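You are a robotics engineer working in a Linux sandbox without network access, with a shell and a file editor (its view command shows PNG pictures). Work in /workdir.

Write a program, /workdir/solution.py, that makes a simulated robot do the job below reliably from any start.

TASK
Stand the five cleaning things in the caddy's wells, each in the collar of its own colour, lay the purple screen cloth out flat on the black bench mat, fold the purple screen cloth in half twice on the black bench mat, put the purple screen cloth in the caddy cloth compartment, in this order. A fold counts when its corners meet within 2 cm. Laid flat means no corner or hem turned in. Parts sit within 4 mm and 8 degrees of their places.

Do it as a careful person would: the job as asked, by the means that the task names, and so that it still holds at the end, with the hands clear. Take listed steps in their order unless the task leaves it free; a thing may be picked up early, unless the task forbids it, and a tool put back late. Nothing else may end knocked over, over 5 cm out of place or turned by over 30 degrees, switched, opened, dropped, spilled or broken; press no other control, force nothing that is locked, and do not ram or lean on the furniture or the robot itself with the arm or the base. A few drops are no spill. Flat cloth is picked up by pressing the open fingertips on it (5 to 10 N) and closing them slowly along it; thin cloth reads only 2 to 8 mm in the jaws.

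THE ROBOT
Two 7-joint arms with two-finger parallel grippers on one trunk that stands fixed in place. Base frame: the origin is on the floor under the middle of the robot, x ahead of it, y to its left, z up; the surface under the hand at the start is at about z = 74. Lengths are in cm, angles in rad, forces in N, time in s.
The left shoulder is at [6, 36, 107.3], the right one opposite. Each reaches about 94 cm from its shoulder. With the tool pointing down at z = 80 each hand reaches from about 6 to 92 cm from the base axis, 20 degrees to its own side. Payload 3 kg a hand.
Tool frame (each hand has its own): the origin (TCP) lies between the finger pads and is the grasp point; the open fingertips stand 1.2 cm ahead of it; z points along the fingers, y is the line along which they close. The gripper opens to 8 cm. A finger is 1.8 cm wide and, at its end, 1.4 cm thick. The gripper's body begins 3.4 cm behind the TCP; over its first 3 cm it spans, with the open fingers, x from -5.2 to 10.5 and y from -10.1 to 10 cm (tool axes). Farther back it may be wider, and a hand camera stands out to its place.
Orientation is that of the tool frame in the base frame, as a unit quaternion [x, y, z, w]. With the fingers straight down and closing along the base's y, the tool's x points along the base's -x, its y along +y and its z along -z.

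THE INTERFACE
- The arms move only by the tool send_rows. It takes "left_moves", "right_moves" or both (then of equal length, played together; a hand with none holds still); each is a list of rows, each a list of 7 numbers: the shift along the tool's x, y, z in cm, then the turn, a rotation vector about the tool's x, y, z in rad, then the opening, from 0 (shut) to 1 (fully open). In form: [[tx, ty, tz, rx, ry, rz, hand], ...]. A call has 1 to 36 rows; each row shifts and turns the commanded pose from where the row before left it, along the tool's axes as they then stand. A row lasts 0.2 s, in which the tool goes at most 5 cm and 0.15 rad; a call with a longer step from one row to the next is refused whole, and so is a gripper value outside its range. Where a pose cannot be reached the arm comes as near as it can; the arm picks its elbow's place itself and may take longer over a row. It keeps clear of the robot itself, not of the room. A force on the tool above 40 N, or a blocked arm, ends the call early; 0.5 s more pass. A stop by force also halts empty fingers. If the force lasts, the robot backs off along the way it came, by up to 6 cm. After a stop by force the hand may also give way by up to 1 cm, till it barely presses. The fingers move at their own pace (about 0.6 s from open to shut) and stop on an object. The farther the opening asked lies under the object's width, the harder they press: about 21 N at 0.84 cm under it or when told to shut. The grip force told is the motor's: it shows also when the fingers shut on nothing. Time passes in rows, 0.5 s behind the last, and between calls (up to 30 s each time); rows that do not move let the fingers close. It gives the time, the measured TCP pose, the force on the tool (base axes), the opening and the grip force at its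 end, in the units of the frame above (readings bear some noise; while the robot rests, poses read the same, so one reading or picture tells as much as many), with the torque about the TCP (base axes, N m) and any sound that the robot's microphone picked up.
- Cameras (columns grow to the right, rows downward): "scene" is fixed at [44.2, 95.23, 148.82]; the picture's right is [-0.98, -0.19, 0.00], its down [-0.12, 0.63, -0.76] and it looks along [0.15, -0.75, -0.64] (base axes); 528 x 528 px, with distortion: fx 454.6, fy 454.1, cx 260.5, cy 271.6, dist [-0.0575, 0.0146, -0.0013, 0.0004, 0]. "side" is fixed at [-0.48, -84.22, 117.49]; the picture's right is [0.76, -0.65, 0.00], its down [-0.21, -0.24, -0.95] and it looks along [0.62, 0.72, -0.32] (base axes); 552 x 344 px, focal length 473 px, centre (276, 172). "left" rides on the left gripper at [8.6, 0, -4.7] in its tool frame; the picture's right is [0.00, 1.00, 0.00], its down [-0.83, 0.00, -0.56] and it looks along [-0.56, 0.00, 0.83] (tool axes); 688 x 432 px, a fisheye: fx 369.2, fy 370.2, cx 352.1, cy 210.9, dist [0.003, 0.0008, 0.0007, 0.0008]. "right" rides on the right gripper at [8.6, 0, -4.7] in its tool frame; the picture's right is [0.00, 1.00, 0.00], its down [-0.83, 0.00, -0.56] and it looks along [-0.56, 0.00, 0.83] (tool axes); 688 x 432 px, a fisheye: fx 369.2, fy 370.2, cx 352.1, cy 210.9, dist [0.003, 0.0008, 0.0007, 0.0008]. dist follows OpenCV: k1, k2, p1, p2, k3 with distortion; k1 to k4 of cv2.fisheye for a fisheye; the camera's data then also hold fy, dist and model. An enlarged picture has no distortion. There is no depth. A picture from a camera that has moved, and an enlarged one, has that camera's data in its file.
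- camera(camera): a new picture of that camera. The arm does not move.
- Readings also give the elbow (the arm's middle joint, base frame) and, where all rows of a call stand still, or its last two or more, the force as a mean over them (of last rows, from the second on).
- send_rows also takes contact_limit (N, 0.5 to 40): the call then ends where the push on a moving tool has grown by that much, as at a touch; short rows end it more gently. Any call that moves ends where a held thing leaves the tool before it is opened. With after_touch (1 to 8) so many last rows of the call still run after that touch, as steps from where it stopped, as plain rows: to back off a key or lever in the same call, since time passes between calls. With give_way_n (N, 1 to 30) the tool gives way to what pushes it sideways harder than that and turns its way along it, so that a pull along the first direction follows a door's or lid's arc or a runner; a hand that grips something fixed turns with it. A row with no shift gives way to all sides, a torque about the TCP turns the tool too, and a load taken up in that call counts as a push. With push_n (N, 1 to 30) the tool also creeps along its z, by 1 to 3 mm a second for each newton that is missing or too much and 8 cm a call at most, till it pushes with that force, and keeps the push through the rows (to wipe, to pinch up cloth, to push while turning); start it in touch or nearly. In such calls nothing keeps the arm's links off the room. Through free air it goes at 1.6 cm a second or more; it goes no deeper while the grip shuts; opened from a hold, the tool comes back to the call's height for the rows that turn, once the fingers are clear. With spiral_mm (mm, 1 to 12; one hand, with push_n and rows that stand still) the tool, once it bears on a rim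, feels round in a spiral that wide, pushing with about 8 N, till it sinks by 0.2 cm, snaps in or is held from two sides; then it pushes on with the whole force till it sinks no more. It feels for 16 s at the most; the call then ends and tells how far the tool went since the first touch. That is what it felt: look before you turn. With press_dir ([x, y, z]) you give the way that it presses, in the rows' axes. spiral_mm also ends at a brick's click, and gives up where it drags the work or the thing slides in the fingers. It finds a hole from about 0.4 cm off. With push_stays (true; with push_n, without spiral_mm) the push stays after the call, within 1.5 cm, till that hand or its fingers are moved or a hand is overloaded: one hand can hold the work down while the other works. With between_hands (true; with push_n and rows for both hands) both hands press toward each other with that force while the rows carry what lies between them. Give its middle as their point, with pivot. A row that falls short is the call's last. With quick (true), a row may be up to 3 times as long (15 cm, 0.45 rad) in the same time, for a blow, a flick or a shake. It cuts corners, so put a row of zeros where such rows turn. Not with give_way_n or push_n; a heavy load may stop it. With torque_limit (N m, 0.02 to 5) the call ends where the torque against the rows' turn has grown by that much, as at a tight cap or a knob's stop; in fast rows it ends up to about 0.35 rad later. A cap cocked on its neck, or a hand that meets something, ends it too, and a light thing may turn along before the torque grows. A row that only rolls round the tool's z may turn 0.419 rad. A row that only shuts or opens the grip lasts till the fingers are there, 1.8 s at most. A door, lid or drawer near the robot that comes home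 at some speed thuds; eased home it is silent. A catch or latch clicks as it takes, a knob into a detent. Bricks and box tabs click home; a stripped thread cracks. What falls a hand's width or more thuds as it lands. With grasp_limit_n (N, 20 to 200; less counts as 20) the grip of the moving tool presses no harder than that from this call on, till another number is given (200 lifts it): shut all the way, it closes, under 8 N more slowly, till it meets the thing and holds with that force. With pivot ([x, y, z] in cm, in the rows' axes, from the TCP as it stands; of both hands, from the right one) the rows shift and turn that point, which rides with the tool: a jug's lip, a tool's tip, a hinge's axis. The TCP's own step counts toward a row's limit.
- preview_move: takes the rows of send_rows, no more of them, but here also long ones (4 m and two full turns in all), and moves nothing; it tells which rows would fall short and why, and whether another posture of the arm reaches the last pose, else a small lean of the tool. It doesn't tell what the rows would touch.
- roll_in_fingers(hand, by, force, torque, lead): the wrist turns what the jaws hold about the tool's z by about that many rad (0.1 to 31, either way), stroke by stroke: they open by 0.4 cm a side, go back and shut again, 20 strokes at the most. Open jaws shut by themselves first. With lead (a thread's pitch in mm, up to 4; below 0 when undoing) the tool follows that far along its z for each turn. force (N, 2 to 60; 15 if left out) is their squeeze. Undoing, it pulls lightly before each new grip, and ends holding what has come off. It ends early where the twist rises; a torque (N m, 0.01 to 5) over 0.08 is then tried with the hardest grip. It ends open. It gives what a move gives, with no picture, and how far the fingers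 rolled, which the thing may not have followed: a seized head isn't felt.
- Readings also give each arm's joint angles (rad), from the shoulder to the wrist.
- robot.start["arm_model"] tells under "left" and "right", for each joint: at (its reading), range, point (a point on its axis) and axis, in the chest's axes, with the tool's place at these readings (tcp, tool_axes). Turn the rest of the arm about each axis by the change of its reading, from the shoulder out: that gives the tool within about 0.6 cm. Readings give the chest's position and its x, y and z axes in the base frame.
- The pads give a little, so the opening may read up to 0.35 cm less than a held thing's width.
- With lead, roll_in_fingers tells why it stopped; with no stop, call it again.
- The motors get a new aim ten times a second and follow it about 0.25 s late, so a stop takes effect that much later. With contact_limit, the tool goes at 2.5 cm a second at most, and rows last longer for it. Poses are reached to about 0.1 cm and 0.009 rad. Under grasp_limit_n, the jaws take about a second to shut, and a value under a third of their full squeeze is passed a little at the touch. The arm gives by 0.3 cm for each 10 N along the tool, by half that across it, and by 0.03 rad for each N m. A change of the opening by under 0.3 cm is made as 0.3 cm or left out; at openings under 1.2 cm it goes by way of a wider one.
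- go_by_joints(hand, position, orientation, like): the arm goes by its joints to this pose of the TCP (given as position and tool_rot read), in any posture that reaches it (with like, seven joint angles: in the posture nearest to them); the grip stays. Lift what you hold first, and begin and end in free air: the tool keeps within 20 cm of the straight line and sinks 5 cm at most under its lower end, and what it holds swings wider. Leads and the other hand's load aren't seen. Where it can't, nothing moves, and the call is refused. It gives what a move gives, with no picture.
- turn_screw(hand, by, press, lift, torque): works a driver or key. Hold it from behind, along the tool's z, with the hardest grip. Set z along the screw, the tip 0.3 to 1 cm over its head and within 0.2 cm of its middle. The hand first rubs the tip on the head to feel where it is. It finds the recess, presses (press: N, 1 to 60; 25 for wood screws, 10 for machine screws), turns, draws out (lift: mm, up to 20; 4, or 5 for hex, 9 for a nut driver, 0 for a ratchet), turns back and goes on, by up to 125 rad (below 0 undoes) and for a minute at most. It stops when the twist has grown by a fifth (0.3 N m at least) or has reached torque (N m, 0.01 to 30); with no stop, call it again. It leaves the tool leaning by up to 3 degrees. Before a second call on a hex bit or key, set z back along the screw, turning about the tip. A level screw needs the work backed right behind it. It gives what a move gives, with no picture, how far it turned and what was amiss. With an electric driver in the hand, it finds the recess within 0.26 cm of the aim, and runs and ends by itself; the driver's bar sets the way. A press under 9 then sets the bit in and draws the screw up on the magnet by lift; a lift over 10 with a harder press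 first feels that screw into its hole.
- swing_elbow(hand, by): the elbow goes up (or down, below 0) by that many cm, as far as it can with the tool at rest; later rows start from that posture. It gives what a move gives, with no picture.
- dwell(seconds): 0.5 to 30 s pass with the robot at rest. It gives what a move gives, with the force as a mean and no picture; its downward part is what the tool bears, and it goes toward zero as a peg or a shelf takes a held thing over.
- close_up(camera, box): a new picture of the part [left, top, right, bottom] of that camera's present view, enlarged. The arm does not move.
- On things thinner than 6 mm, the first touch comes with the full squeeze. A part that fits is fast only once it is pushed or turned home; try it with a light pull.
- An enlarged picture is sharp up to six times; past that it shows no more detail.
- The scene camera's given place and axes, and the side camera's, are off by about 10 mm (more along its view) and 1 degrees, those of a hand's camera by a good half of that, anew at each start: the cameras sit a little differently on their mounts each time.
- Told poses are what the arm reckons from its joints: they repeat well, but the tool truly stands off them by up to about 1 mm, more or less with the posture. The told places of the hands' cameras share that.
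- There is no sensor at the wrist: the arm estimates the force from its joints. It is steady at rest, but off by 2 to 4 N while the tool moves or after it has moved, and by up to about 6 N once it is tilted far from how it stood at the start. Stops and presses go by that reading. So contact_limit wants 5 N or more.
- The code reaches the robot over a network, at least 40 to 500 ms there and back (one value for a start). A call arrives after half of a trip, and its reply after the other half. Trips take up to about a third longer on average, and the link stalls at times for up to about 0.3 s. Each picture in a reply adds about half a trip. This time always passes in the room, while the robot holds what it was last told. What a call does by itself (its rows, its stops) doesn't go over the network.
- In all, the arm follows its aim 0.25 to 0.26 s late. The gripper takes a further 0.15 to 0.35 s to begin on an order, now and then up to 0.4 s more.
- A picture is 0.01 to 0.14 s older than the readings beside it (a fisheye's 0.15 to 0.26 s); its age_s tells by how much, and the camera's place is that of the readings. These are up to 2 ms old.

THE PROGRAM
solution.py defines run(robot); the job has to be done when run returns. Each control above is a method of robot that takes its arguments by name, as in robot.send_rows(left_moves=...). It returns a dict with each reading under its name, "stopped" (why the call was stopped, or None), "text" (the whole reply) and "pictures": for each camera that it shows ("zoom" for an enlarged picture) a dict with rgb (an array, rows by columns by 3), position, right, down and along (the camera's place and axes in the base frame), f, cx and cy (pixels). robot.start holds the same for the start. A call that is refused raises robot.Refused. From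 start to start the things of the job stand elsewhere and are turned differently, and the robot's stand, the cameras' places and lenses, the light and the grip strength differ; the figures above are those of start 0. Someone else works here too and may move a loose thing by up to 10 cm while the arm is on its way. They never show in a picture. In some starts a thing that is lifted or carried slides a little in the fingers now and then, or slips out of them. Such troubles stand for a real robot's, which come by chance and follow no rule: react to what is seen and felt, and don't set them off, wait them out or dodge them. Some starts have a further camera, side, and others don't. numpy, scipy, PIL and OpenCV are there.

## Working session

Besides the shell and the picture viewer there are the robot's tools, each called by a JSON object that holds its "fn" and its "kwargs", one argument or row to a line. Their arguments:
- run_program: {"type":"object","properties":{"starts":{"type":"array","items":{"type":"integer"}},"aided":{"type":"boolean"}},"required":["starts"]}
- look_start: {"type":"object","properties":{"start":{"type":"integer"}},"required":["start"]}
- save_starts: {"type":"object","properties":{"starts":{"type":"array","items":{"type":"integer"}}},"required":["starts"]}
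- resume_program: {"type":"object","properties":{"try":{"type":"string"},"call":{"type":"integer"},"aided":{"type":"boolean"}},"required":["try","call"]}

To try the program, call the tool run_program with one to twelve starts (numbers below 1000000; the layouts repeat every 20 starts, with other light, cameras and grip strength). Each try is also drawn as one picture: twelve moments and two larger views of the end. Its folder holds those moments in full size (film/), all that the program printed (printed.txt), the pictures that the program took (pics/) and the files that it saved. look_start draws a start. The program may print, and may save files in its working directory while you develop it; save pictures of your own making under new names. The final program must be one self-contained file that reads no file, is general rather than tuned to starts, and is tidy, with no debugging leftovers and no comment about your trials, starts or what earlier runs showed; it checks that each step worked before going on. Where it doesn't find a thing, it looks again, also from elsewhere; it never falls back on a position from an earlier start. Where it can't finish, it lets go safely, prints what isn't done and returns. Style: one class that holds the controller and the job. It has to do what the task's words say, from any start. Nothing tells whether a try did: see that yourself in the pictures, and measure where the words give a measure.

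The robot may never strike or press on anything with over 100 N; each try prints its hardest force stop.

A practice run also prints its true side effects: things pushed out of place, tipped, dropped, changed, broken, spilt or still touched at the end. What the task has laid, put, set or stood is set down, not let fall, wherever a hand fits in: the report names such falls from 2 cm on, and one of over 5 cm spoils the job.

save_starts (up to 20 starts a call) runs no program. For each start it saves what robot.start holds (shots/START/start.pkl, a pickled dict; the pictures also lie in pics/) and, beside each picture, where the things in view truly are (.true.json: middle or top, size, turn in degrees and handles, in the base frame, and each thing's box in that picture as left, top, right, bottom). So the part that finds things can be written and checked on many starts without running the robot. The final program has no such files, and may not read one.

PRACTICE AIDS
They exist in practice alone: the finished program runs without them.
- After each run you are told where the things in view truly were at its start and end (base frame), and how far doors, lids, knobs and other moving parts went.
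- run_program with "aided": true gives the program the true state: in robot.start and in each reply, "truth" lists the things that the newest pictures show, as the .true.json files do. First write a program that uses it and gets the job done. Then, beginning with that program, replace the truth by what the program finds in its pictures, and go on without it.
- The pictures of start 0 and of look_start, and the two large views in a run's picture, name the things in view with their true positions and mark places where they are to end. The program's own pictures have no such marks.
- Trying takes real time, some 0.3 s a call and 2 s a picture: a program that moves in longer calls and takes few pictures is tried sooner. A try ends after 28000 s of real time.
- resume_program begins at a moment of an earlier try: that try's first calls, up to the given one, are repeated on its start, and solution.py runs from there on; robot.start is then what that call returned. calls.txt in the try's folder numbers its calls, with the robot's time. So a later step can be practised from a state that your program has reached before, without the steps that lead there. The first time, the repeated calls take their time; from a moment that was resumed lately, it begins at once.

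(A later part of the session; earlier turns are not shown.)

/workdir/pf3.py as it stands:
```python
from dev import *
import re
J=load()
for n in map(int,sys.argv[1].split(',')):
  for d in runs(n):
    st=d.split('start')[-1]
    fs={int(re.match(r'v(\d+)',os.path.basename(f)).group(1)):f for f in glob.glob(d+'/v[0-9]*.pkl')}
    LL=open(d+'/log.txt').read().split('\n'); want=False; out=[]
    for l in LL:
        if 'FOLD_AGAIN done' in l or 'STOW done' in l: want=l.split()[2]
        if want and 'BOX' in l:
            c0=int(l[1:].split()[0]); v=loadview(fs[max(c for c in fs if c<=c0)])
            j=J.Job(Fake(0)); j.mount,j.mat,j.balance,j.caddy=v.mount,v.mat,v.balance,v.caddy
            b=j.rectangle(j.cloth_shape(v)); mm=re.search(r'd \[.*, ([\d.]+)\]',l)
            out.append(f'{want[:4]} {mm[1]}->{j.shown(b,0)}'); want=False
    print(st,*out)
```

{"fn": "run_program", "kwargs": {
  "starts": [400,401,402,403,404,405,407,409,410,412,413,414],
  "aided": true
}}

```text
start 400: the program ran to its end; ended at 469 s after 203 calls; force stops 0; side effects: none; picture: runs/063_start400/film.png
truly, at the start (base frame, cm): blue screen spray middle [46.2, -47.1, 79.5], turned -112.0 degrees; red screen brush middle [45.6, 38.8, 78.5], turned -114.0 degrees; green polish jar middle [47.3, 32.2, 76.9], turned 23.0 degrees; yellow swab tube middle [47.9, -37.4, 78.0], turned 66.0 degrees; orange dust blower middle [80.0, -42.7, 79.2], turned -68.0 degrees; purple screen cloth middle [64.8, -40.8, 76.1], its own corners [[56.8, -34.7, 76.5], [64.1, -39.6, 74.1], [70.8, -41.8, 74.1], [63.9, -32.5, 74.1]], 19% lying open; black bench mat top [66.5, -4.0, 74.0], turned -90.0 degrees; caddy cloth compartment top [62.6, 38.5, 74.5], turned 90.0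 degrees; screen care caddy middle [65.2, 38.5, 75.5], turned -90.0 degrees
truly, at the end (base frame, cm): blue screen spray middle [46.2, -47.1, 79.5], turned -112.0 degrees; red screen brush middle [45.6, 38.8, 78.5], turned -114.0 degrees; green polish jar middle [47.3, 32.2, 76.9], turned 23.0 degrees; yellow swab tube middle [47.9, -37.4, 78.0], turned 66.0 degrees; orange dust blower middle [80.0, -42.7, 79.2], turned -68.0 degrees; purple screen cloth middle [62.5, 39.1, 74.7], its own corners [[69.3, 31.7, 74.6], [69.4, 31.2, 74.6], [70.0, 31.3, 74.7], [69.6, 31.7, 74.8]], 26% lying open; black bench mat top [66.5, -4.0, 74.0], turned -90.0 degrees; caddy cloth compartment top [62.6, 38.5, 74.5], turned 90.0 degrees; screen care caddy middle [65.2, 38.5, 75.5], turned -90.0 degrees; caddy leaflet middle [89.5, 47.3, 87.3], turned -91.0 degrees; grey replacement remote middle [53.7, 60.5, 74.9], turned 2.0 degrees; red tape gun middle [61.0, 71.1, 76.9], turned 0.0 degrees

start 401: the program ran to its end; ended at 431 s after 162 calls; force stops 0; side effects: none; picture: runs/063_start401/film.png
truly, at the start (base frame, cm): blue screen spray middle [52.9, -37.1, 79.5], turned 47.0 degrees; red screen brush middle [52.3, 38.4, 78.5], turned -95.0 degrees; green polish jar middle [54.9, 53.0, 76.9], turned -134.0 degrees; yellow swab tube middle [50.2, -42.6, 78.0], turned 51.0 degrees; orange dust blower middle [78.0, -52.9, 79.2], turned 18.0 degrees; purple screen cloth middle [65.9, -50.5, 76.0], its own corners [[61.2, -40.0, 76.0], [65.8, -48.4, 74.1], [73.6, -52.0, 74.1], [67.4, -43.0, 74.5]], 21% lying open; black bench mat top [71.5, -4.0, 74.0], turned -90.0 degrees; caddy cloth compartment top [67.6, 38.5, 74.5], turned 90.0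 degrees; screen care caddy middle [70.2, 38.5, 75.5], turned -90.0 degrees
truly, at the end (base frame, cm): blue screen spray middle [52.9, -37.1, 79.5], turned 47.0 degrees; red screen brush middle [52.3, 38.4, 78.5], turned -95.0 degrees; green polish jar middle [54.9, 53.0, 76.9], turned -134.0 degrees; yellow swab tube middle [50.2, -42.6, 78.0], turned 51.0 degrees; orange dust blower middle [78.0, -52.9, 79.2], turned 18.0 degrees; purple screen cloth middle [67.2, 38.9, 74.9], its own corners [[74.5, 31.2, 74.9], [73.6, 31.4, 74.6], [74.1, 31.0, 74.7], [74.3, 31.2, 74.8]], 25% lying open; black bench mat top [71.5, -4.0, 74.0], turned -90.0 degrees; caddy cloth compartment top [67.6, 38.5, 74.5], turned 90.0 degrees; screen care caddy middle [70.2, 38.5, 75.5], turned -90.0 degrees; caddy leaflet middle [94.9, 49.2, 87.3], turned -89.0 degrees; grey replacement remote middle [58.7, 60.5, 74.9], turned 2.0 degrees; red tape gun middle [66.0, 71.1, 76.9], turned 0.0 degrees

start 402: the program ran to its end; ended at 389 s after 162 calls; force stops 0; side effects: none; picture: runs/063_start402/film.png
truly, at the start (base frame, cm): blue screen spray middle [50.7, -37.6, 79.5], turned -101.0 degrees; red screen brush middle [47.1, 37.7, 78.5], turned -71.0 degrees; green polish jar middle [51.1, 57.5, 76.9], turned -166.0 degrees; yellow swab tube middle [52.6, -44.4, 78.0], turned 46.0 degrees; orange dust blower middle [86.7, -31.6, 79.2], turned -87.0 degrees; purple screen cloth middle [60.8, -35.6, 76.1], its own corners [[55.7, -24.7, 75.7], [60.4, -33.3, 74.1], [66.3, -41.8, 74.1], [66.5, -28.1, 74.2]], 23% lying open; black bench mat top [66.4, 1.0, 74.0], turned -90.0 degrees; caddy cloth compartment top [62.6, 43.5, 74.5], turned 90.0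 degrees; screen care caddy middle [65.2, 43.5, 75.5], turned -90.0 degrees
truly, at the end (base frame, cm): blue screen spray middle [50.7, -37.6, 79.5], turned -101.0 degrees; red screen brush middle [47.1, 37.7, 78.5], turned -71.0 degrees; green polish jar middle [51.1, 57.5, 76.9], turned -166.0 degrees; yellow swab tube middle [51.6, -43.5, 78.0], turned 41.0 degrees; orange dust blower middle [86.7, -31.6, 79.2], turned -87.0 degrees; purple screen cloth middle [62.6, 43.8, 74.9], its own corners [[69.8, 36.2, 75.1], [68.4, 36.4, 74.6], [69.9, 36.0, 75.0], [69.9, 36.3, 75.0]], 25% lying open; black bench mat top [66.4, 1.0, 74.0], turned -90.0 degrees; caddy cloth compartment top [62.6, 43.5, 74.5], turned 90.0 degrees; screen care caddy middle [65.2, 43.5, 75.5], turned -90.0 degrees; caddy leaflet middle [89.6, 54.0, 87.3], turned -90.0 degrees; grey replacement remote middle [53.7, 65.5, 74.9], turned 2.0 degrees; red tape gun middle [61.0, 76.1, 76.9], turned 0.0 degrees

start 403: the program ran to its end; ended at 387 s after 156 calls; force stops 0; side effects: none; picture: runs/063_start403/film.png
truly, at the start (base frame, cm): blue screen spray middle [52.3, -22.3, 79.5], turned 48.0 degrees; red screen brush middle [54.4, 56.0, 78.5], turned -82.0 degrees; green polish jar middle [53.0, 45.2, 76.9], turned -123.0 degrees; yellow swab tube middle [55.7, -29.6, 78.0], turned 136.0 degrees; orange dust blower middle [80.6, -28.7, 79.2], turned 29.0 degrees; purple screen cloth middle [70.9, -33.5, 75.9], its own corners [[67.1, -23.6, 76.6], [70.9, -31.4, 74.1], [77.2, -35.2, 74.1], [69.5, -25.7, 77.5]], 21% lying open; black bench mat top [71.4, 11.0, 74.0], turned -90.0 degrees; caddy cloth compartment top [67.6, 53.5, 74.5], turned 90.0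 degrees; screen care caddy middle [70.2, 53.5, 75.5], turned -90.0 degrees
truly, at the end (base frame, cm): blue screen spray middle [52.3, -22.3, 79.5], turned 48.0 degrees; red screen brush middle [54.4, 56.0, 78.5], turned -82.0 degrees; green polish jar middle [53.0, 45.2, 76.9], turned -123.0 degrees; yellow swab tube middle [55.7, -29.6, 78.0], turned 136.0 degrees; orange dust blower middle [80.6, -28.7, 79.2], turned 29.0 degrees; purple screen cloth middle [67.7, 54.1, 74.8], its own corners [[74.8, 46.6, 75.0], [74.2, 46.8, 74.6], [74.7, 46.4, 74.8], [74.8, 46.5, 74.9]], 26% lying open; black bench mat top [71.4, 11.0, 74.0], turned -90.0 degrees; caddy cloth compartment top [67.6, 53.5, 74.5], turned 90.0 degrees; screen care caddy middle [70.2, 53.5, 75.5], turned -90.0 degrees; caddy leaflet middle [94.6, 64.0, 87.3], turned -90.0 degrees; grey replacement remote middle [58.7, 75.5, 74.9], turned 2.0 degrees; green signal board middle [63.2, -64.0, 76.3], turned 0.0 degrees; red tape gun middle [66.0, 86.1, 76.9], turned 0.0 degrees
truly, parts that move: brown carton right bottom flap turns from 90 (shut) to 0 (open) degrees: -0 at the start, -0 to -0 on the way, -0 at the end

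start 404: the program ran to its end; ended at 520 s after 186 calls; force stops 0; side effects: none; picture: runs/063_start404/film.png
truly, at the start (base frame, cm): blue screen spray middle [47.3, -37.8, 79.5], turned 33.0 degrees; red screen brush middle [49.3, 45.7, 78.5], turned -85.0 degrees; green polish jar middle [47.3, 37.3, 76.9], turned -100.0 degrees; yellow swab tube middle [45.0, -48.3, 78.0], turned 116.0 degrees; orange dust blower middle [91.5, -34.7, 79.2], turned 56.0 degrees; purple screen cloth middle [66.7, -43.5, 76.2], its own corners [[62.6, -32.7, 76.5], [68.1, -41.2, 74.1], [72.1, -45.5, 74.2], [63.6, -35.9, 78.2]], 18% lying open; black bench mat top [66.4, 1.0, 74.0], turned -90.0 degrees; caddy cloth compartment top [62.6, 43.5, 74.5], turned 90.0 degrees; screen care caddy middle [65.2, 43.5, 75.5], turned -90.0 degrees
truly, at the end (base frame, cm): blue screen spray middle [47.3, -37.8, 79.5], turned 33.0 degrees; red screen brush middle [49.3, 45.7, 78.5], turned -85.0 degrees; green polish jar middle [47.3, 37.3, 76.9], turned -100.0 degrees; yellow swab tube middle [45.0, -48.3, 78.0], turned 116.0 degrees; orange dust blower middle [91.5, -34.7, 79.2], turned 56.0 degrees; purple screen cloth middle [62.7, 43.0, 74.8], its own corners [[70.0, 35.5, 74.7], [70.0, 35.7, 75.2], [70.6, 36.1, 75.3], [69.7, 36.2, 74.6]], 26% lying open; black bench mat top [66.4, 1.0, 74.0], turned -90.0 degrees; caddy cloth compartment top [62.6, 43.5, 74.5], turned 90.0 degrees; screen care caddy middle [65.2, 43.5, 75.5], turned -90.0 degrees; caddy leaflet middle [89.6, 53.2, 87.3], turned -90.0 degrees; grey replacement remote middle [53.7, 65.5, 74.9], turned 2.0 degrees; red tape gun middle [61.0, 76.1, 76.9], turned 0.0 degrees

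start 405: the program ran to its end; ended at 395 s after 158 calls; force stops 0; side effects: none; picture: runs/063_start405/film.png
truly, at the start (base frame, cm): blue screen spray middle [42.6, -49.8, 79.5], turned 140.0 degrees; red screen brush middle [40.3, 33.4, 78.5], turned -108.0 degrees; green polish jar middle [41.0, 24.0, 76.9], turned 14.0 degrees; yellow swab tube middle [48.1, -45.2, 78.0], turned -30.0 degrees; orange dust blower middle [79.8, -52.2, 79.2], turned -153.0 degrees; purple screen cloth middle [58.4, -49.2, 75.9], its own corners [[55.3, -37.4, 77.5], [58.3, -46.9, 74.1], [64.1, -52.7, 74.2], [60.7, -40.8, 75.2]], 23% lying open; black bench mat top [61.4, -9.0, 74.0], turned -90.0 degrees; caddy cloth compartment top [57.6, 33.5, 74.5], turned 90.0 degrees; screen care caddy middle [60.2, 33.5, 75.5], turned -90.0 degrees
truly, at the end (base frame, cm): blue screen spray middle [42.6, -49.8, 79.5], turned 140.0 degrees; red screen brush middle [40.3, 33.4, 78.5], turned -108.0 degrees; green polish jar middle [41.0, 24.0, 76.9], turned 14.0 degrees; yellow swab tube middle [48.1, -45.2, 78.0], turned -30.0 degrees; orange dust blower middle [79.8, -52.2, 79.2], turned -153.0 degrees; purple screen cloth middle [57.8, 33.3, 74.8], its own corners [[65.6, 25.9, 74.8], [64.3, 25.8, 74.6], [64.9, 25.9, 74.7], [65.2, 26.0, 74.7]], 26% lying open; black bench mat top [61.4, -9.0, 74.0], turned -90.0 degrees; caddy cloth compartment top [57.6, 33.5, 74.5], turned 90.0 degrees; screen care caddy middle [60.2, 33.5, 75.5], turned -90.0 degrees; caddy leaflet middle [84.5, 45.8, 87.3], turned -89.0 degrees; grey replacement remote middle [48.7, 55.5, 74.9], turned 2.0 degrees; red tape gun middle [56.1, 66.0, 76.9], turned 0.0 degrees

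start 407: the program ran to its end; ended at 366 s after 157 calls; force stops 0; side effects: none; picture: runs/063_start407/film.png
truly, at the start (base frame, cm): blue screen spray middle [49.1, -35.5, 79.5], turned 11.0 degrees; red screen brush middle [47.2, 45.0, 78.5], turned -73.0 degrees; green polish jar middle [45.9, 50.3, 76.9], turned 178.0 degrees; yellow swab tube middle [73.3, -47.1, 78.0], turned -119.0 degrees; orange dust blower middle [85.0, -34.5, 79.2], turned -141.0 degrees; purple screen cloth middle [60.2, -44.7, 76.0], its own corners [[55.2, -34.9, 76.9], [61.2, -42.7, 74.1], [67.1, -46.8, 74.1], [60.3, -38.4, 76.3]], 19% lying open; black bench mat top [66.4, 1.0, 74.0], turned -90.0 degrees; caddy cloth compartment top [62.6, 43.5, 74.5], turned 90.0 degrees; screen care caddy middle [65.2, 43.5, 75.5], turned -90.0 degrees
truly, at the end (base frame, cm): blue screen spray middle [49.1, -35.5, 79.5], turned 11.0 degrees; red screen brush middle [47.2, 45.0, 78.5], turned -73.0 degrees; green polish jar middle [45.9, 50.3, 76.9], turned 178.0 degrees; yellow swab tube middle [73.3, -47.1, 78.0], turned -119.0 degrees; orange dust blower middle [85.0, -34.5, 79.2], turned -141.0 degrees; purple screen cloth middle [62.1, 43.8, 74.8], its own corners [[69.6, 36.2, 75.1], [68.4, 36.3, 74.6], [69.3, 36.1, 74.8], [69.7, 36.3, 75.0]], 26% lying open; black bench mat top [66.4, 1.0, 74.0], turned -90.0 degrees; caddy cloth compartment top [62.6, 43.5, 74.5], turned 90.0 degrees; screen care caddy middle [65.2, 43.5, 75.5], turned -90.0 degrees; caddy leaflet middle [90.0, 56.2, 87.3], turned -90.0 degrees; grey replacement remote middle [53.7, 65.5, 74.9], turned 2.0 degrees; red tape gun middle [61.0, 76.1, 76.9], turned 0.0 degrees

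start 409: the program ran to its end; ended at 370 s after 160 calls; force stops 0; side effects: none; picture: runs/063_start409/film.png
truly, at the start (base frame, cm): blue screen spray middle [36.8, -44.6, 79.5], turned 125.0 degrees; red screen brush middle [36.2, 27.3, 78.5], turned -118.0 degrees; green polish jar middle [36.4, 42.0, 76.9], turned 132.0 degrees; yellow swab tube middle [37.6, -54.9, 78.0], turned 137.0 degrees; orange dust blower middle [70.1, -44.0, 79.2], turned 25.0 degrees; purple screen cloth middle [54.7, -46.3, 76.6], its own corners [[47.7, -37.8, 75.5], [53.1, -46.2, 74.1], [62.5, -48.8, 74.2], [48.9, -40.1, 77.5]], 16% lying open; black bench mat top [56.5, -9.0, 74.0], turned -90.0 degrees; caddy cloth compartment top [52.6, 33.5, 74.5], turned 90.0 degrees; caddy leaflet middle [79.7, 38.1, 87.3], turned -91.0 degrees; screen care caddy middle [55.2, 33.5, 75.5], turned -90.0 degrees
truly, at the end (base frame, cm): blue screen spray middle [36.8, -44.6, 79.5], turned 125.0 degrees; red screen brush middle [36.2, 27.3, 78.5], turned -118.0 degrees; green polish jar middle [36.4, 42.0, 76.9], turned 132.0 degrees; yellow swab tube middle [37.6, -54.9, 78.0], turned 137.0 degrees; orange dust blower middle [70.1, -44.0, 79.2], turned 25.0 degrees; purple screen cloth middle [52.4, 33.9, 74.8], its own corners [[59.9, 26.4, 74.8], [59.1, 26.6, 74.6], [59.7, 26.1, 74.7], [59.8, 26.3, 74.7]], 26% lying open; black bench mat top [56.5, -9.0, 74.0], turned -90.0 degrees; caddy cloth compartment top [52.6, 33.5, 74.5], turned 90.0 degrees; screen care caddy middle [55.2, 33.5, 75.5], turned -90.0 degrees; caddy leaflet middle [79.7, 38.1, 87.3], turned -91.0 degrees; grey replacement remote middle [43.7, 55.5, 74.9], turned 2.0 degrees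; red tape gun middle [51.0, 66.1, 76.9], turned 0.0 degrees

start 410: the program ran to its end; ended at 581 s after 218 calls; force stops 0; side effects: none; picture: runs/063_start410/film.png
truly, at the start (base frame, cm): blue screen spray middle [56.6, -24.3, 79.5], turned -117.0 degrees; red screen brush middle [52.0, 57.4, 78.5], turned -97.0 degrees; green polish jar middle [49.4, 46.8, 76.9], turned 10.0 degrees; yellow swab tube middle [58.4, -37.7, 78.0], turned 145.0 degrees; orange dust blower middle [80.7, -26.3, 79.2], turned -57.0 degrees; purple screen cloth middle [68.5, -34.3, 75.7], its own corners [[63.3, -23.6, 75.9], [67.3, -31.1, 74.1], [77.2, -40.3, 74.1], [71.5, -26.5, 74.2]], 25% lying open; black bench mat top [71.4, 11.0, 74.0], turned -90.0 degrees; caddy cloth compartment top [67.6, 53.5, 74.5], turned 90.0 degrees; screen care caddy middle [70.2, 53.5, 75.5], turned -90.0 degrees
truly, at the end (base frame, cm): blue screen spray middle [56.6, -24.3, 79.5], turned -117.0 degrees; red screen brush middle [52.0, 57.4, 78.5], turned -97.0 degrees; green polish jar middle [49.4, 46.8, 76.9], turned 10.0 degrees; yellow swab tube middle [58.4, -37.7, 78.0], turned 145.0 degrees; orange dust blower middle [80.3, -26.4, 79.2], turned -56.0 degrees; purple screen cloth middle [67.4, 53.9, 74.8], its own corners [[74.5, 46.6, 75.7], [73.7, 46.5, 74.6], [74.7, 46.3, 75.0], [74.7, 46.7, 75.7]], 26% lying open; black bench mat top [71.4, 11.0, 74.0], turned -90.0 degrees; caddy cloth compartment top [67.6, 53.5, 74.5], turned 90.0 degrees; screen care caddy middle [70.2, 53.5, 75.5], turned -90.0 degrees; caddy leaflet middle [94.6, 64.1, 87.3], turned -90.0 degrees; grey replacement remote middle [58.7, 75.5, 74.9], turned 2.0 degrees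; green signal board middle [63.2, -64.0, 76.3], turned 0.0 degrees; red tape gun middle [66.0, 86.1, 76.9], turned 0.0 degrees

start 412: the program ran to its end; ended at 358 s after 158 calls; force stops 0; side effects: none; picture: runs/063_start412/film.png
truly, at the start (base frame, cm): blue screen spray middle [50.5, -32.2, 79.5], turned -37.0 degrees; red screen brush middle [52.2, 50.2, 78.5], turned -118.0 degrees; green polish jar middle [52.7, 41.5, 76.9], turned -129.0 degrees; yellow swab tube middle [53.7, -40.4, 78.0], turned -47.0 degrees; orange dust blower middle [83.8, -28.1, 79.2], turned -92.0 degrees; purple screen cloth middle [65.6, -31.4, 76.0], its own corners [[56.4, -25.0, 76.9], [63.9, -29.8, 74.1], [72.9, -32.9, 74.9], [62.2, -26.1, 76.9]], 24% lying open; black bench mat top [71.4, 6.0, 74.0], turned -90.0 degrees; caddy cloth compartment top [67.6, 48.5, 74.5], turned 90.0 degrees
truly, at the end (base frame, cm): blue screen spray middle [50.5, -32.2, 79.5], turned -37.0 degrees; red screen brush middle [52.2, 50.2, 78.5], turned -118.0 degrees; green polish jar middle [52.7, 41.5, 76.9], turned -129.0 degrees; yellow swab tube middle [53.7, -40.4, 78.0], turned -47.0 degrees; orange dust blower middle [83.8, -28.1, 79.2], turned -92.0 degrees; purple screen cloth middle [67.6, 48.3, 74.8], its own corners [[75.3, 41.0, 74.9], [74.2, 41.0, 74.6], [74.9, 40.6, 74.7], [74.8, 40.7, 74.8]], 25% lying open; black bench mat top [71.4, 6.0, 74.0], turned -90.0 degrees; caddy cloth compartment top [67.6, 48.5, 74.5], turned 90.0 degrees; screen care caddy middle [70.2, 48.5, 75.5], turned -90.0 degrees; caddy leaflet middle [94.6, 59.0, 87.3], turned -90.0 degrees; grey replacement remote middle [58.7, 70.5, 74.9], turned 2.0 degrees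; red tape gun middle [66.0, 81.1, 76.9], turned 0.0 degrees; green signal board middle [63.2, -69.0, 76.3], turned 0.0 degrees
truly, parts that move: brown carton right bottom flap turns from 90 (shut) to 0 (open) degrees: -0 at the start, -0 to -0 on the way, -0 at the end

start 413: the program ran to its end; ended at 358 s after 153 calls; force stops 0; side effects: none; picture: runs/063_start413/film.png
truly, at the start (base frame, cm): blue screen spray middle [52.1, -57.9, 79.5], turned 126.0 degrees; red screen brush middle [46.4, 24.9, 78.5], turned -70.0 degrees; green polish jar middle [45.4, 40.0, 76.9], turned -111.0 degrees; yellow swab tube middle [47.2, -51.8, 78.0], turned -130.0 degrees; orange dust blower middle [88.9, -42.6, 79.2], turned 137.0 degrees; purple screen cloth middle [68.0, -51.6, 75.6], its own corners [[60.5, -41.6, 76.2], [65.9, -48.8, 74.1], [73.8, -53.1, 74.1], [68.6, -43.6, 74.1]], 26% lying open; black bench mat top [66.5, -9.0, 74.0], turned -90.0 degrees; caddy cloth compartment top [62.6, 33.5, 74.5], turned 90.0 degrees
truly, at the end (base frame, cm): blue screen spray middle [52.1, -57.9, 79.5], turned 126.0 degrees; red screen brush middle [46.4, 24.9, 78.5], turned -70.0 degrees; green polish jar middle [45.4, 40.0, 76.9], turned -111.0 degrees; yellow swab tube middle [47.2, -51.8, 78.0], turned -130.0 degrees; orange dust blower middle [88.9, -42.6, 79.2], turned 137.0 degrees; purple screen cloth middle [62.6, 33.5, 74.8], its own corners [[70.2, 26.2, 75.0], [68.9, 26.2, 74.6], [69.8, 25.9, 74.8], [70.1, 26.0, 75.0]], 26% lying open; black bench mat top [66.5, -9.0, 74.0], turned -90.0 degrees; caddy cloth compartment top [62.6, 33.5, 74.5], turned 90.0 degrees; screen care caddy middle [65.2, 33.5, 75.5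], turned -90.0 degrees; caddy leaflet middle [89.7, 44.0, 87.3], turned -90.0 degrees; grey replacement remote middle [53.7, 55.5, 74.9], turned 2.0 degrees; red tape gun middle [61.0, 66.1, 76.9], turned 0.0 degrees

start 414: the program ran to its end; ended at 503 s after 215 calls; force stops 0; side effects: none; picture: runs/063_start414/film.png
truly, at the start (base frame, cm): blue screen spray middle [44.0, -36.5, 79.5], turned 14.0 degrees; red screen brush middle [44.8, 45.5, 78.5], turned -96.0 degrees; green polish jar middle [47.2, 34.6, 76.9], turned 151.0 degrees; yellow swab tube middle [51.2, -46.9, 78.0], turned -176.0 degrees; orange dust blower middle [93.2, -43.1, 79.2], turned 143.0 degrees; purple screen cloth middle [63.8, -41.0, 76.2], its own corners [[57.5, -31.9, 76.2], [63.8, -38.7, 74.1], [71.2, -40.7, 74.2], [61.8, -36.6, 76.4]], 18% lying open; black bench mat top [66.4, 1.0, 74.0], turned -90.0 degrees; caddy cloth compartment top [62.6, 43.5, 74.5], turned 90.0 degrees; screen care caddy middle [65.2, 43.5, 75.5], turned -90.0 degrees
truly, at the end (base frame, cm): blue screen spray middle [44.0, -36.5, 79.5], turned 14.0 degrees; red screen brush middle [44.8, 45.5, 78.5], turned -96.0 degrees; green polish jar middle [47.2, 34.6, 76.9], turned 151.0 degrees; yellow swab tube middle [50.3, -46.8, 78.0], turned 178.0 degrees; orange dust blower middle [93.2, -43.1, 79.2], turned 143.0 degrees; purple screen cloth middle [62.7, 43.7, 74.8], its own corners [[70.0, 36.0, 74.6], [69.6, 36.3, 74.9], [70.0, 36.1, 75.0], [69.5, 36.3, 74.6]], 26% lying open; black bench mat top [66.4, 1.0, 74.0], turned -90.0 degrees; caddy cloth compartment top [62.6, 43.5, 74.5], turned 90.0 degrees; screen care caddy middle [65.2, 43.5, 75.5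], turned -90.0 degrees; caddy leaflet middle [89.6, 54.0, 87.3], turned -90.0 degrees; grey replacement remote middle [53.7, 65.5, 74.9], turned 2.0 degrees; red tape gun middle [61.0, 76.1, 76.9], turned 0.0 degrees
```

```bash
cd /workdir && python3 seq.py 63 && python3 pf3.py 63 && grep -h -E "HEM|PUSH_BACK" runs/063_start40[0-4]/log.txt | head -60
```

```text
start400 | 21:B0(0.19) 4/0.1 toss 37/0.2 hold_across s37.3 26/0.2 hold_along s25.7 | 81:B0(0.65) draw_back lay | 93:B0(0.83) take_hem s28.4 | 119:B0(0.77) draw_back lay | 130:B1(1.0) fold_once | 146:B2(0.51)d0.4 fold_again | 184:B3(0.26)d1.0 | 190:B3(0.26)d1.0 stow | 203:B3(0.26)d0.8 DONE469 END469
start401 | 21:B0(0.21) 4/0.1 toss 38/0.3 pf hold_across s38.3 30/0.3 hold_along s28.5 | 91:B0(0.76) draw_back lay | 102:B1(0.99) fold_once | 118:B2(0.51)d0.2 fold_again | 144:B3(0.26)d1.2 | 150:B3(0.26)d1.2 stow | 162:B3(0.25)d1.0 DONE430 END430
start402 | 21:B0(0.23) 8/0.3 toss 40/0.4 hold_across s39.5 30/0.2 pf hold_along s28.5 | 90:B0(0.76) draw_back lay | 102:B1(1.0) fold_once | 118:B2(0.5)d0.6 fold_again | 143:B3(0.25)d1.9 | 150:B3(0.25)d1.9 stow | 162:B3(0.25)d1.6 DONE389 END389
start403 | 21:B0(0.21) 9/0.3 toss 39/0.3 hold_across s39.6 29/0.0 hold_along s28.5 | 80:B0(0.76) draw_back lay | 91:B1(0.99) smooth | 96:B1(0.99) fold_once | 112:B2(0.51)d0.2 fold_again | 139:B3(0.25)d1.1 | 144:B3(0.25)d1.1 stow | 156:B0(0.26) DONE387 END387
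start404 | 21:B0(0.18) 9/0.3 toss pf 32/0.3 !not_lie_free | 59:B0(0.38) 37/0.4 hold_across s36.9 29/0.2 hold_along s28.4 | 110:B0(0.76) draw_back lay | 122:B1(1.0) fold_once | 138:B2(0.5)d0.5 fold_again | 168:B3(0.26)d1.3 | 174:B3(0.26)d1.3 stow | 186:B3(0.26)d1.1 DONE519 END519
start405 | 21:B0(0.23) 11/0.4 toss 38/0.2 hold_across s39.7 30/0.1 hold_along s28.2 | 80:B0(0.76) draw_back lay | 92:B1(1.0) fold_once | 108:B2(0.51)d0.6 fold_again | 140:B3(0.26)d0.9 | 145:B3(0.26)d0.9 stow | 158:B3(0.26)d1.3 DONE394 END394
start407 | 21:B0(0.19) 9/0.2 toss 39/0.3 hold_across s39.1 29/0.2 hold_along s28.5 | 81:B0(0.76) draw_back lay | 93:B1(1.0) LOST fold_once | 110:B2(0.5)d0.4 fold_again | 137:B3(0.26)d1.5 | 145:B3(0.26)d1.5 stow | 157:B3(0.26)d1.4 DONE366 END366
start409 | 21:B0(0.16) 14/0.2 toss 36/0.4 hold_across s37.9 29/0.0 hold_along s28.4 | 81:B0(0.74) draw_back lay | 93:B1(1.0) LOST fold_once | 111:B2(0.5)d0.4 fold_again | 142:B3(0.26)d1.1 | 148:B3(0.26)d1.1 stow | 160:B3(0.26)d0.8 DONE370 END370
start410 | 21:B0(0.25) 6/0.5 toss 36/2.0 hold_across s40.0 28/0.4 pf hold_along s28.3 | 90:B0(0.76) draw_back lay | 101:B0(0.99) smooth | 109:B0(1.0) smooth | 120:B0(1.0) take_hem s28.5 | 147:B0(0.77) draw_back lay | 158:B1(1.0) fold_once | 174:B2(0.53)d0.7 fold_again | 200:B3(0.25)d1.7 | 206:B3(0.25)d1.7 stow | 218:B3(0.26)d1.5 DONE580 END580
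start412 | 24:B0(0.24) 7/0.2 toss 39/0.5 hold_across s39.3 30/0.2 hold_along s28.5 | 86:B0(0.76) draw_back lay | 97:B1(0.99) fold_once | 113:B2(0.5)d0.4 fold_again | 138:B3(0.26)d1.0 | 145:B3(0.26)d1.0 stow | 158:B3(0.25)d1.1 DONE358 END358
start413 | 21:B0(0.26) 14/0.4 toss 38/0.5 hold_across s39.3 29/0.1 hold_along s28.4 | 80:B0(0.76) draw_back lay | 91:B1(0.99) fold_once | 107:B2(0.51)d0.5 fold_again | 133:B3(0.26)d1.3 | 140:B3(0.26)d1.3 stow | 153:B3(0.26)d1.4 DONE358 END358
start414 | 21:B0(0.18) 5/0.3 toss 37/0.3 hold_across s38.7 22/0.2 pf hold_along s23.9 | 91:B0(0.83) draw_back lay | 103:B0(0.97) smooth | 111:B0(0.97) take_hem s28.5 | 140:B0(0.75) draw_back lay | 152:B1(1.0) fold_once | 168:B2(0.52)d1.0 fold_again | 196:B3(0.26)d1.0 | 202:B3(0.26)d1.0 stow | 215:B3(0.26)d0.7 DONE503 END503
400 FOLD 1.0->3 STOW 0.8->4
401 FOLD 1.2->3 STOW 1.0->4
402 FOLD 1.9->3 STOW 1.6->4
403 FOLD 1.1->3 STOW 0.7->4
404 FOLD 1.3->3 STOW 1.1->4
405 FOLD 0.9->3 STOW 1.3->4
407 FOLD 1.5->3 STOW 1.4->4
409 FOLD 1.1->3 STOW 0.8->4
410 FOLD 1.7->3 STOW 1.5->4
412 FOLD 1.0->3 STOW 1.1->4
413 FOLD 1.3->3 STOW 1.4->4
414 FOLD 1.0->3 STOW 0.7->4
[108 t250] TAKE_HEM done
[151 t360]   HEM 0.3 heel -0.9
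[153 t362]   HEM 0.62 heel 0.7
[155 t364]   HEM 1.14 heel 1.03
[157 t365]   HEM 1.74 heel 1.66
[159 t369]   PUSH_BACK False
[163 t372]   HEM -0.7 heel -0.5
[165 t374]   HEM -0.74 heel -0.28
[165 t374]   PUSH_BACK True
[123 t321]   HEM 0.1 heel -0.9
[125 t324]   HEM 0.1 heel 0.6
[125 t324]   PUSH_BACK True
[123 t291]   HEM -0.02 heel -0.96
[125 t293]   HEM 0.06 heel 0.43
[125 t293]   PUSH_BACK True
[117 t279]   HEM -0.14 heel -0.97
[119 t281]   HEM 0.22 heel 0.39
[121 t282]   HEM 0.26 heel 0.7
[121 t282]   PUSH_BACK True
[143 t397]   HEM 0.1 heel -0.89
[145 t400]   HEM 0.5 heel 0.46
[147 t402]   HEM 0.66 heel 0.98
[149 t405]   HEM 0.78 heel 1.25
[149 t405]   PUSH_BACK True
```

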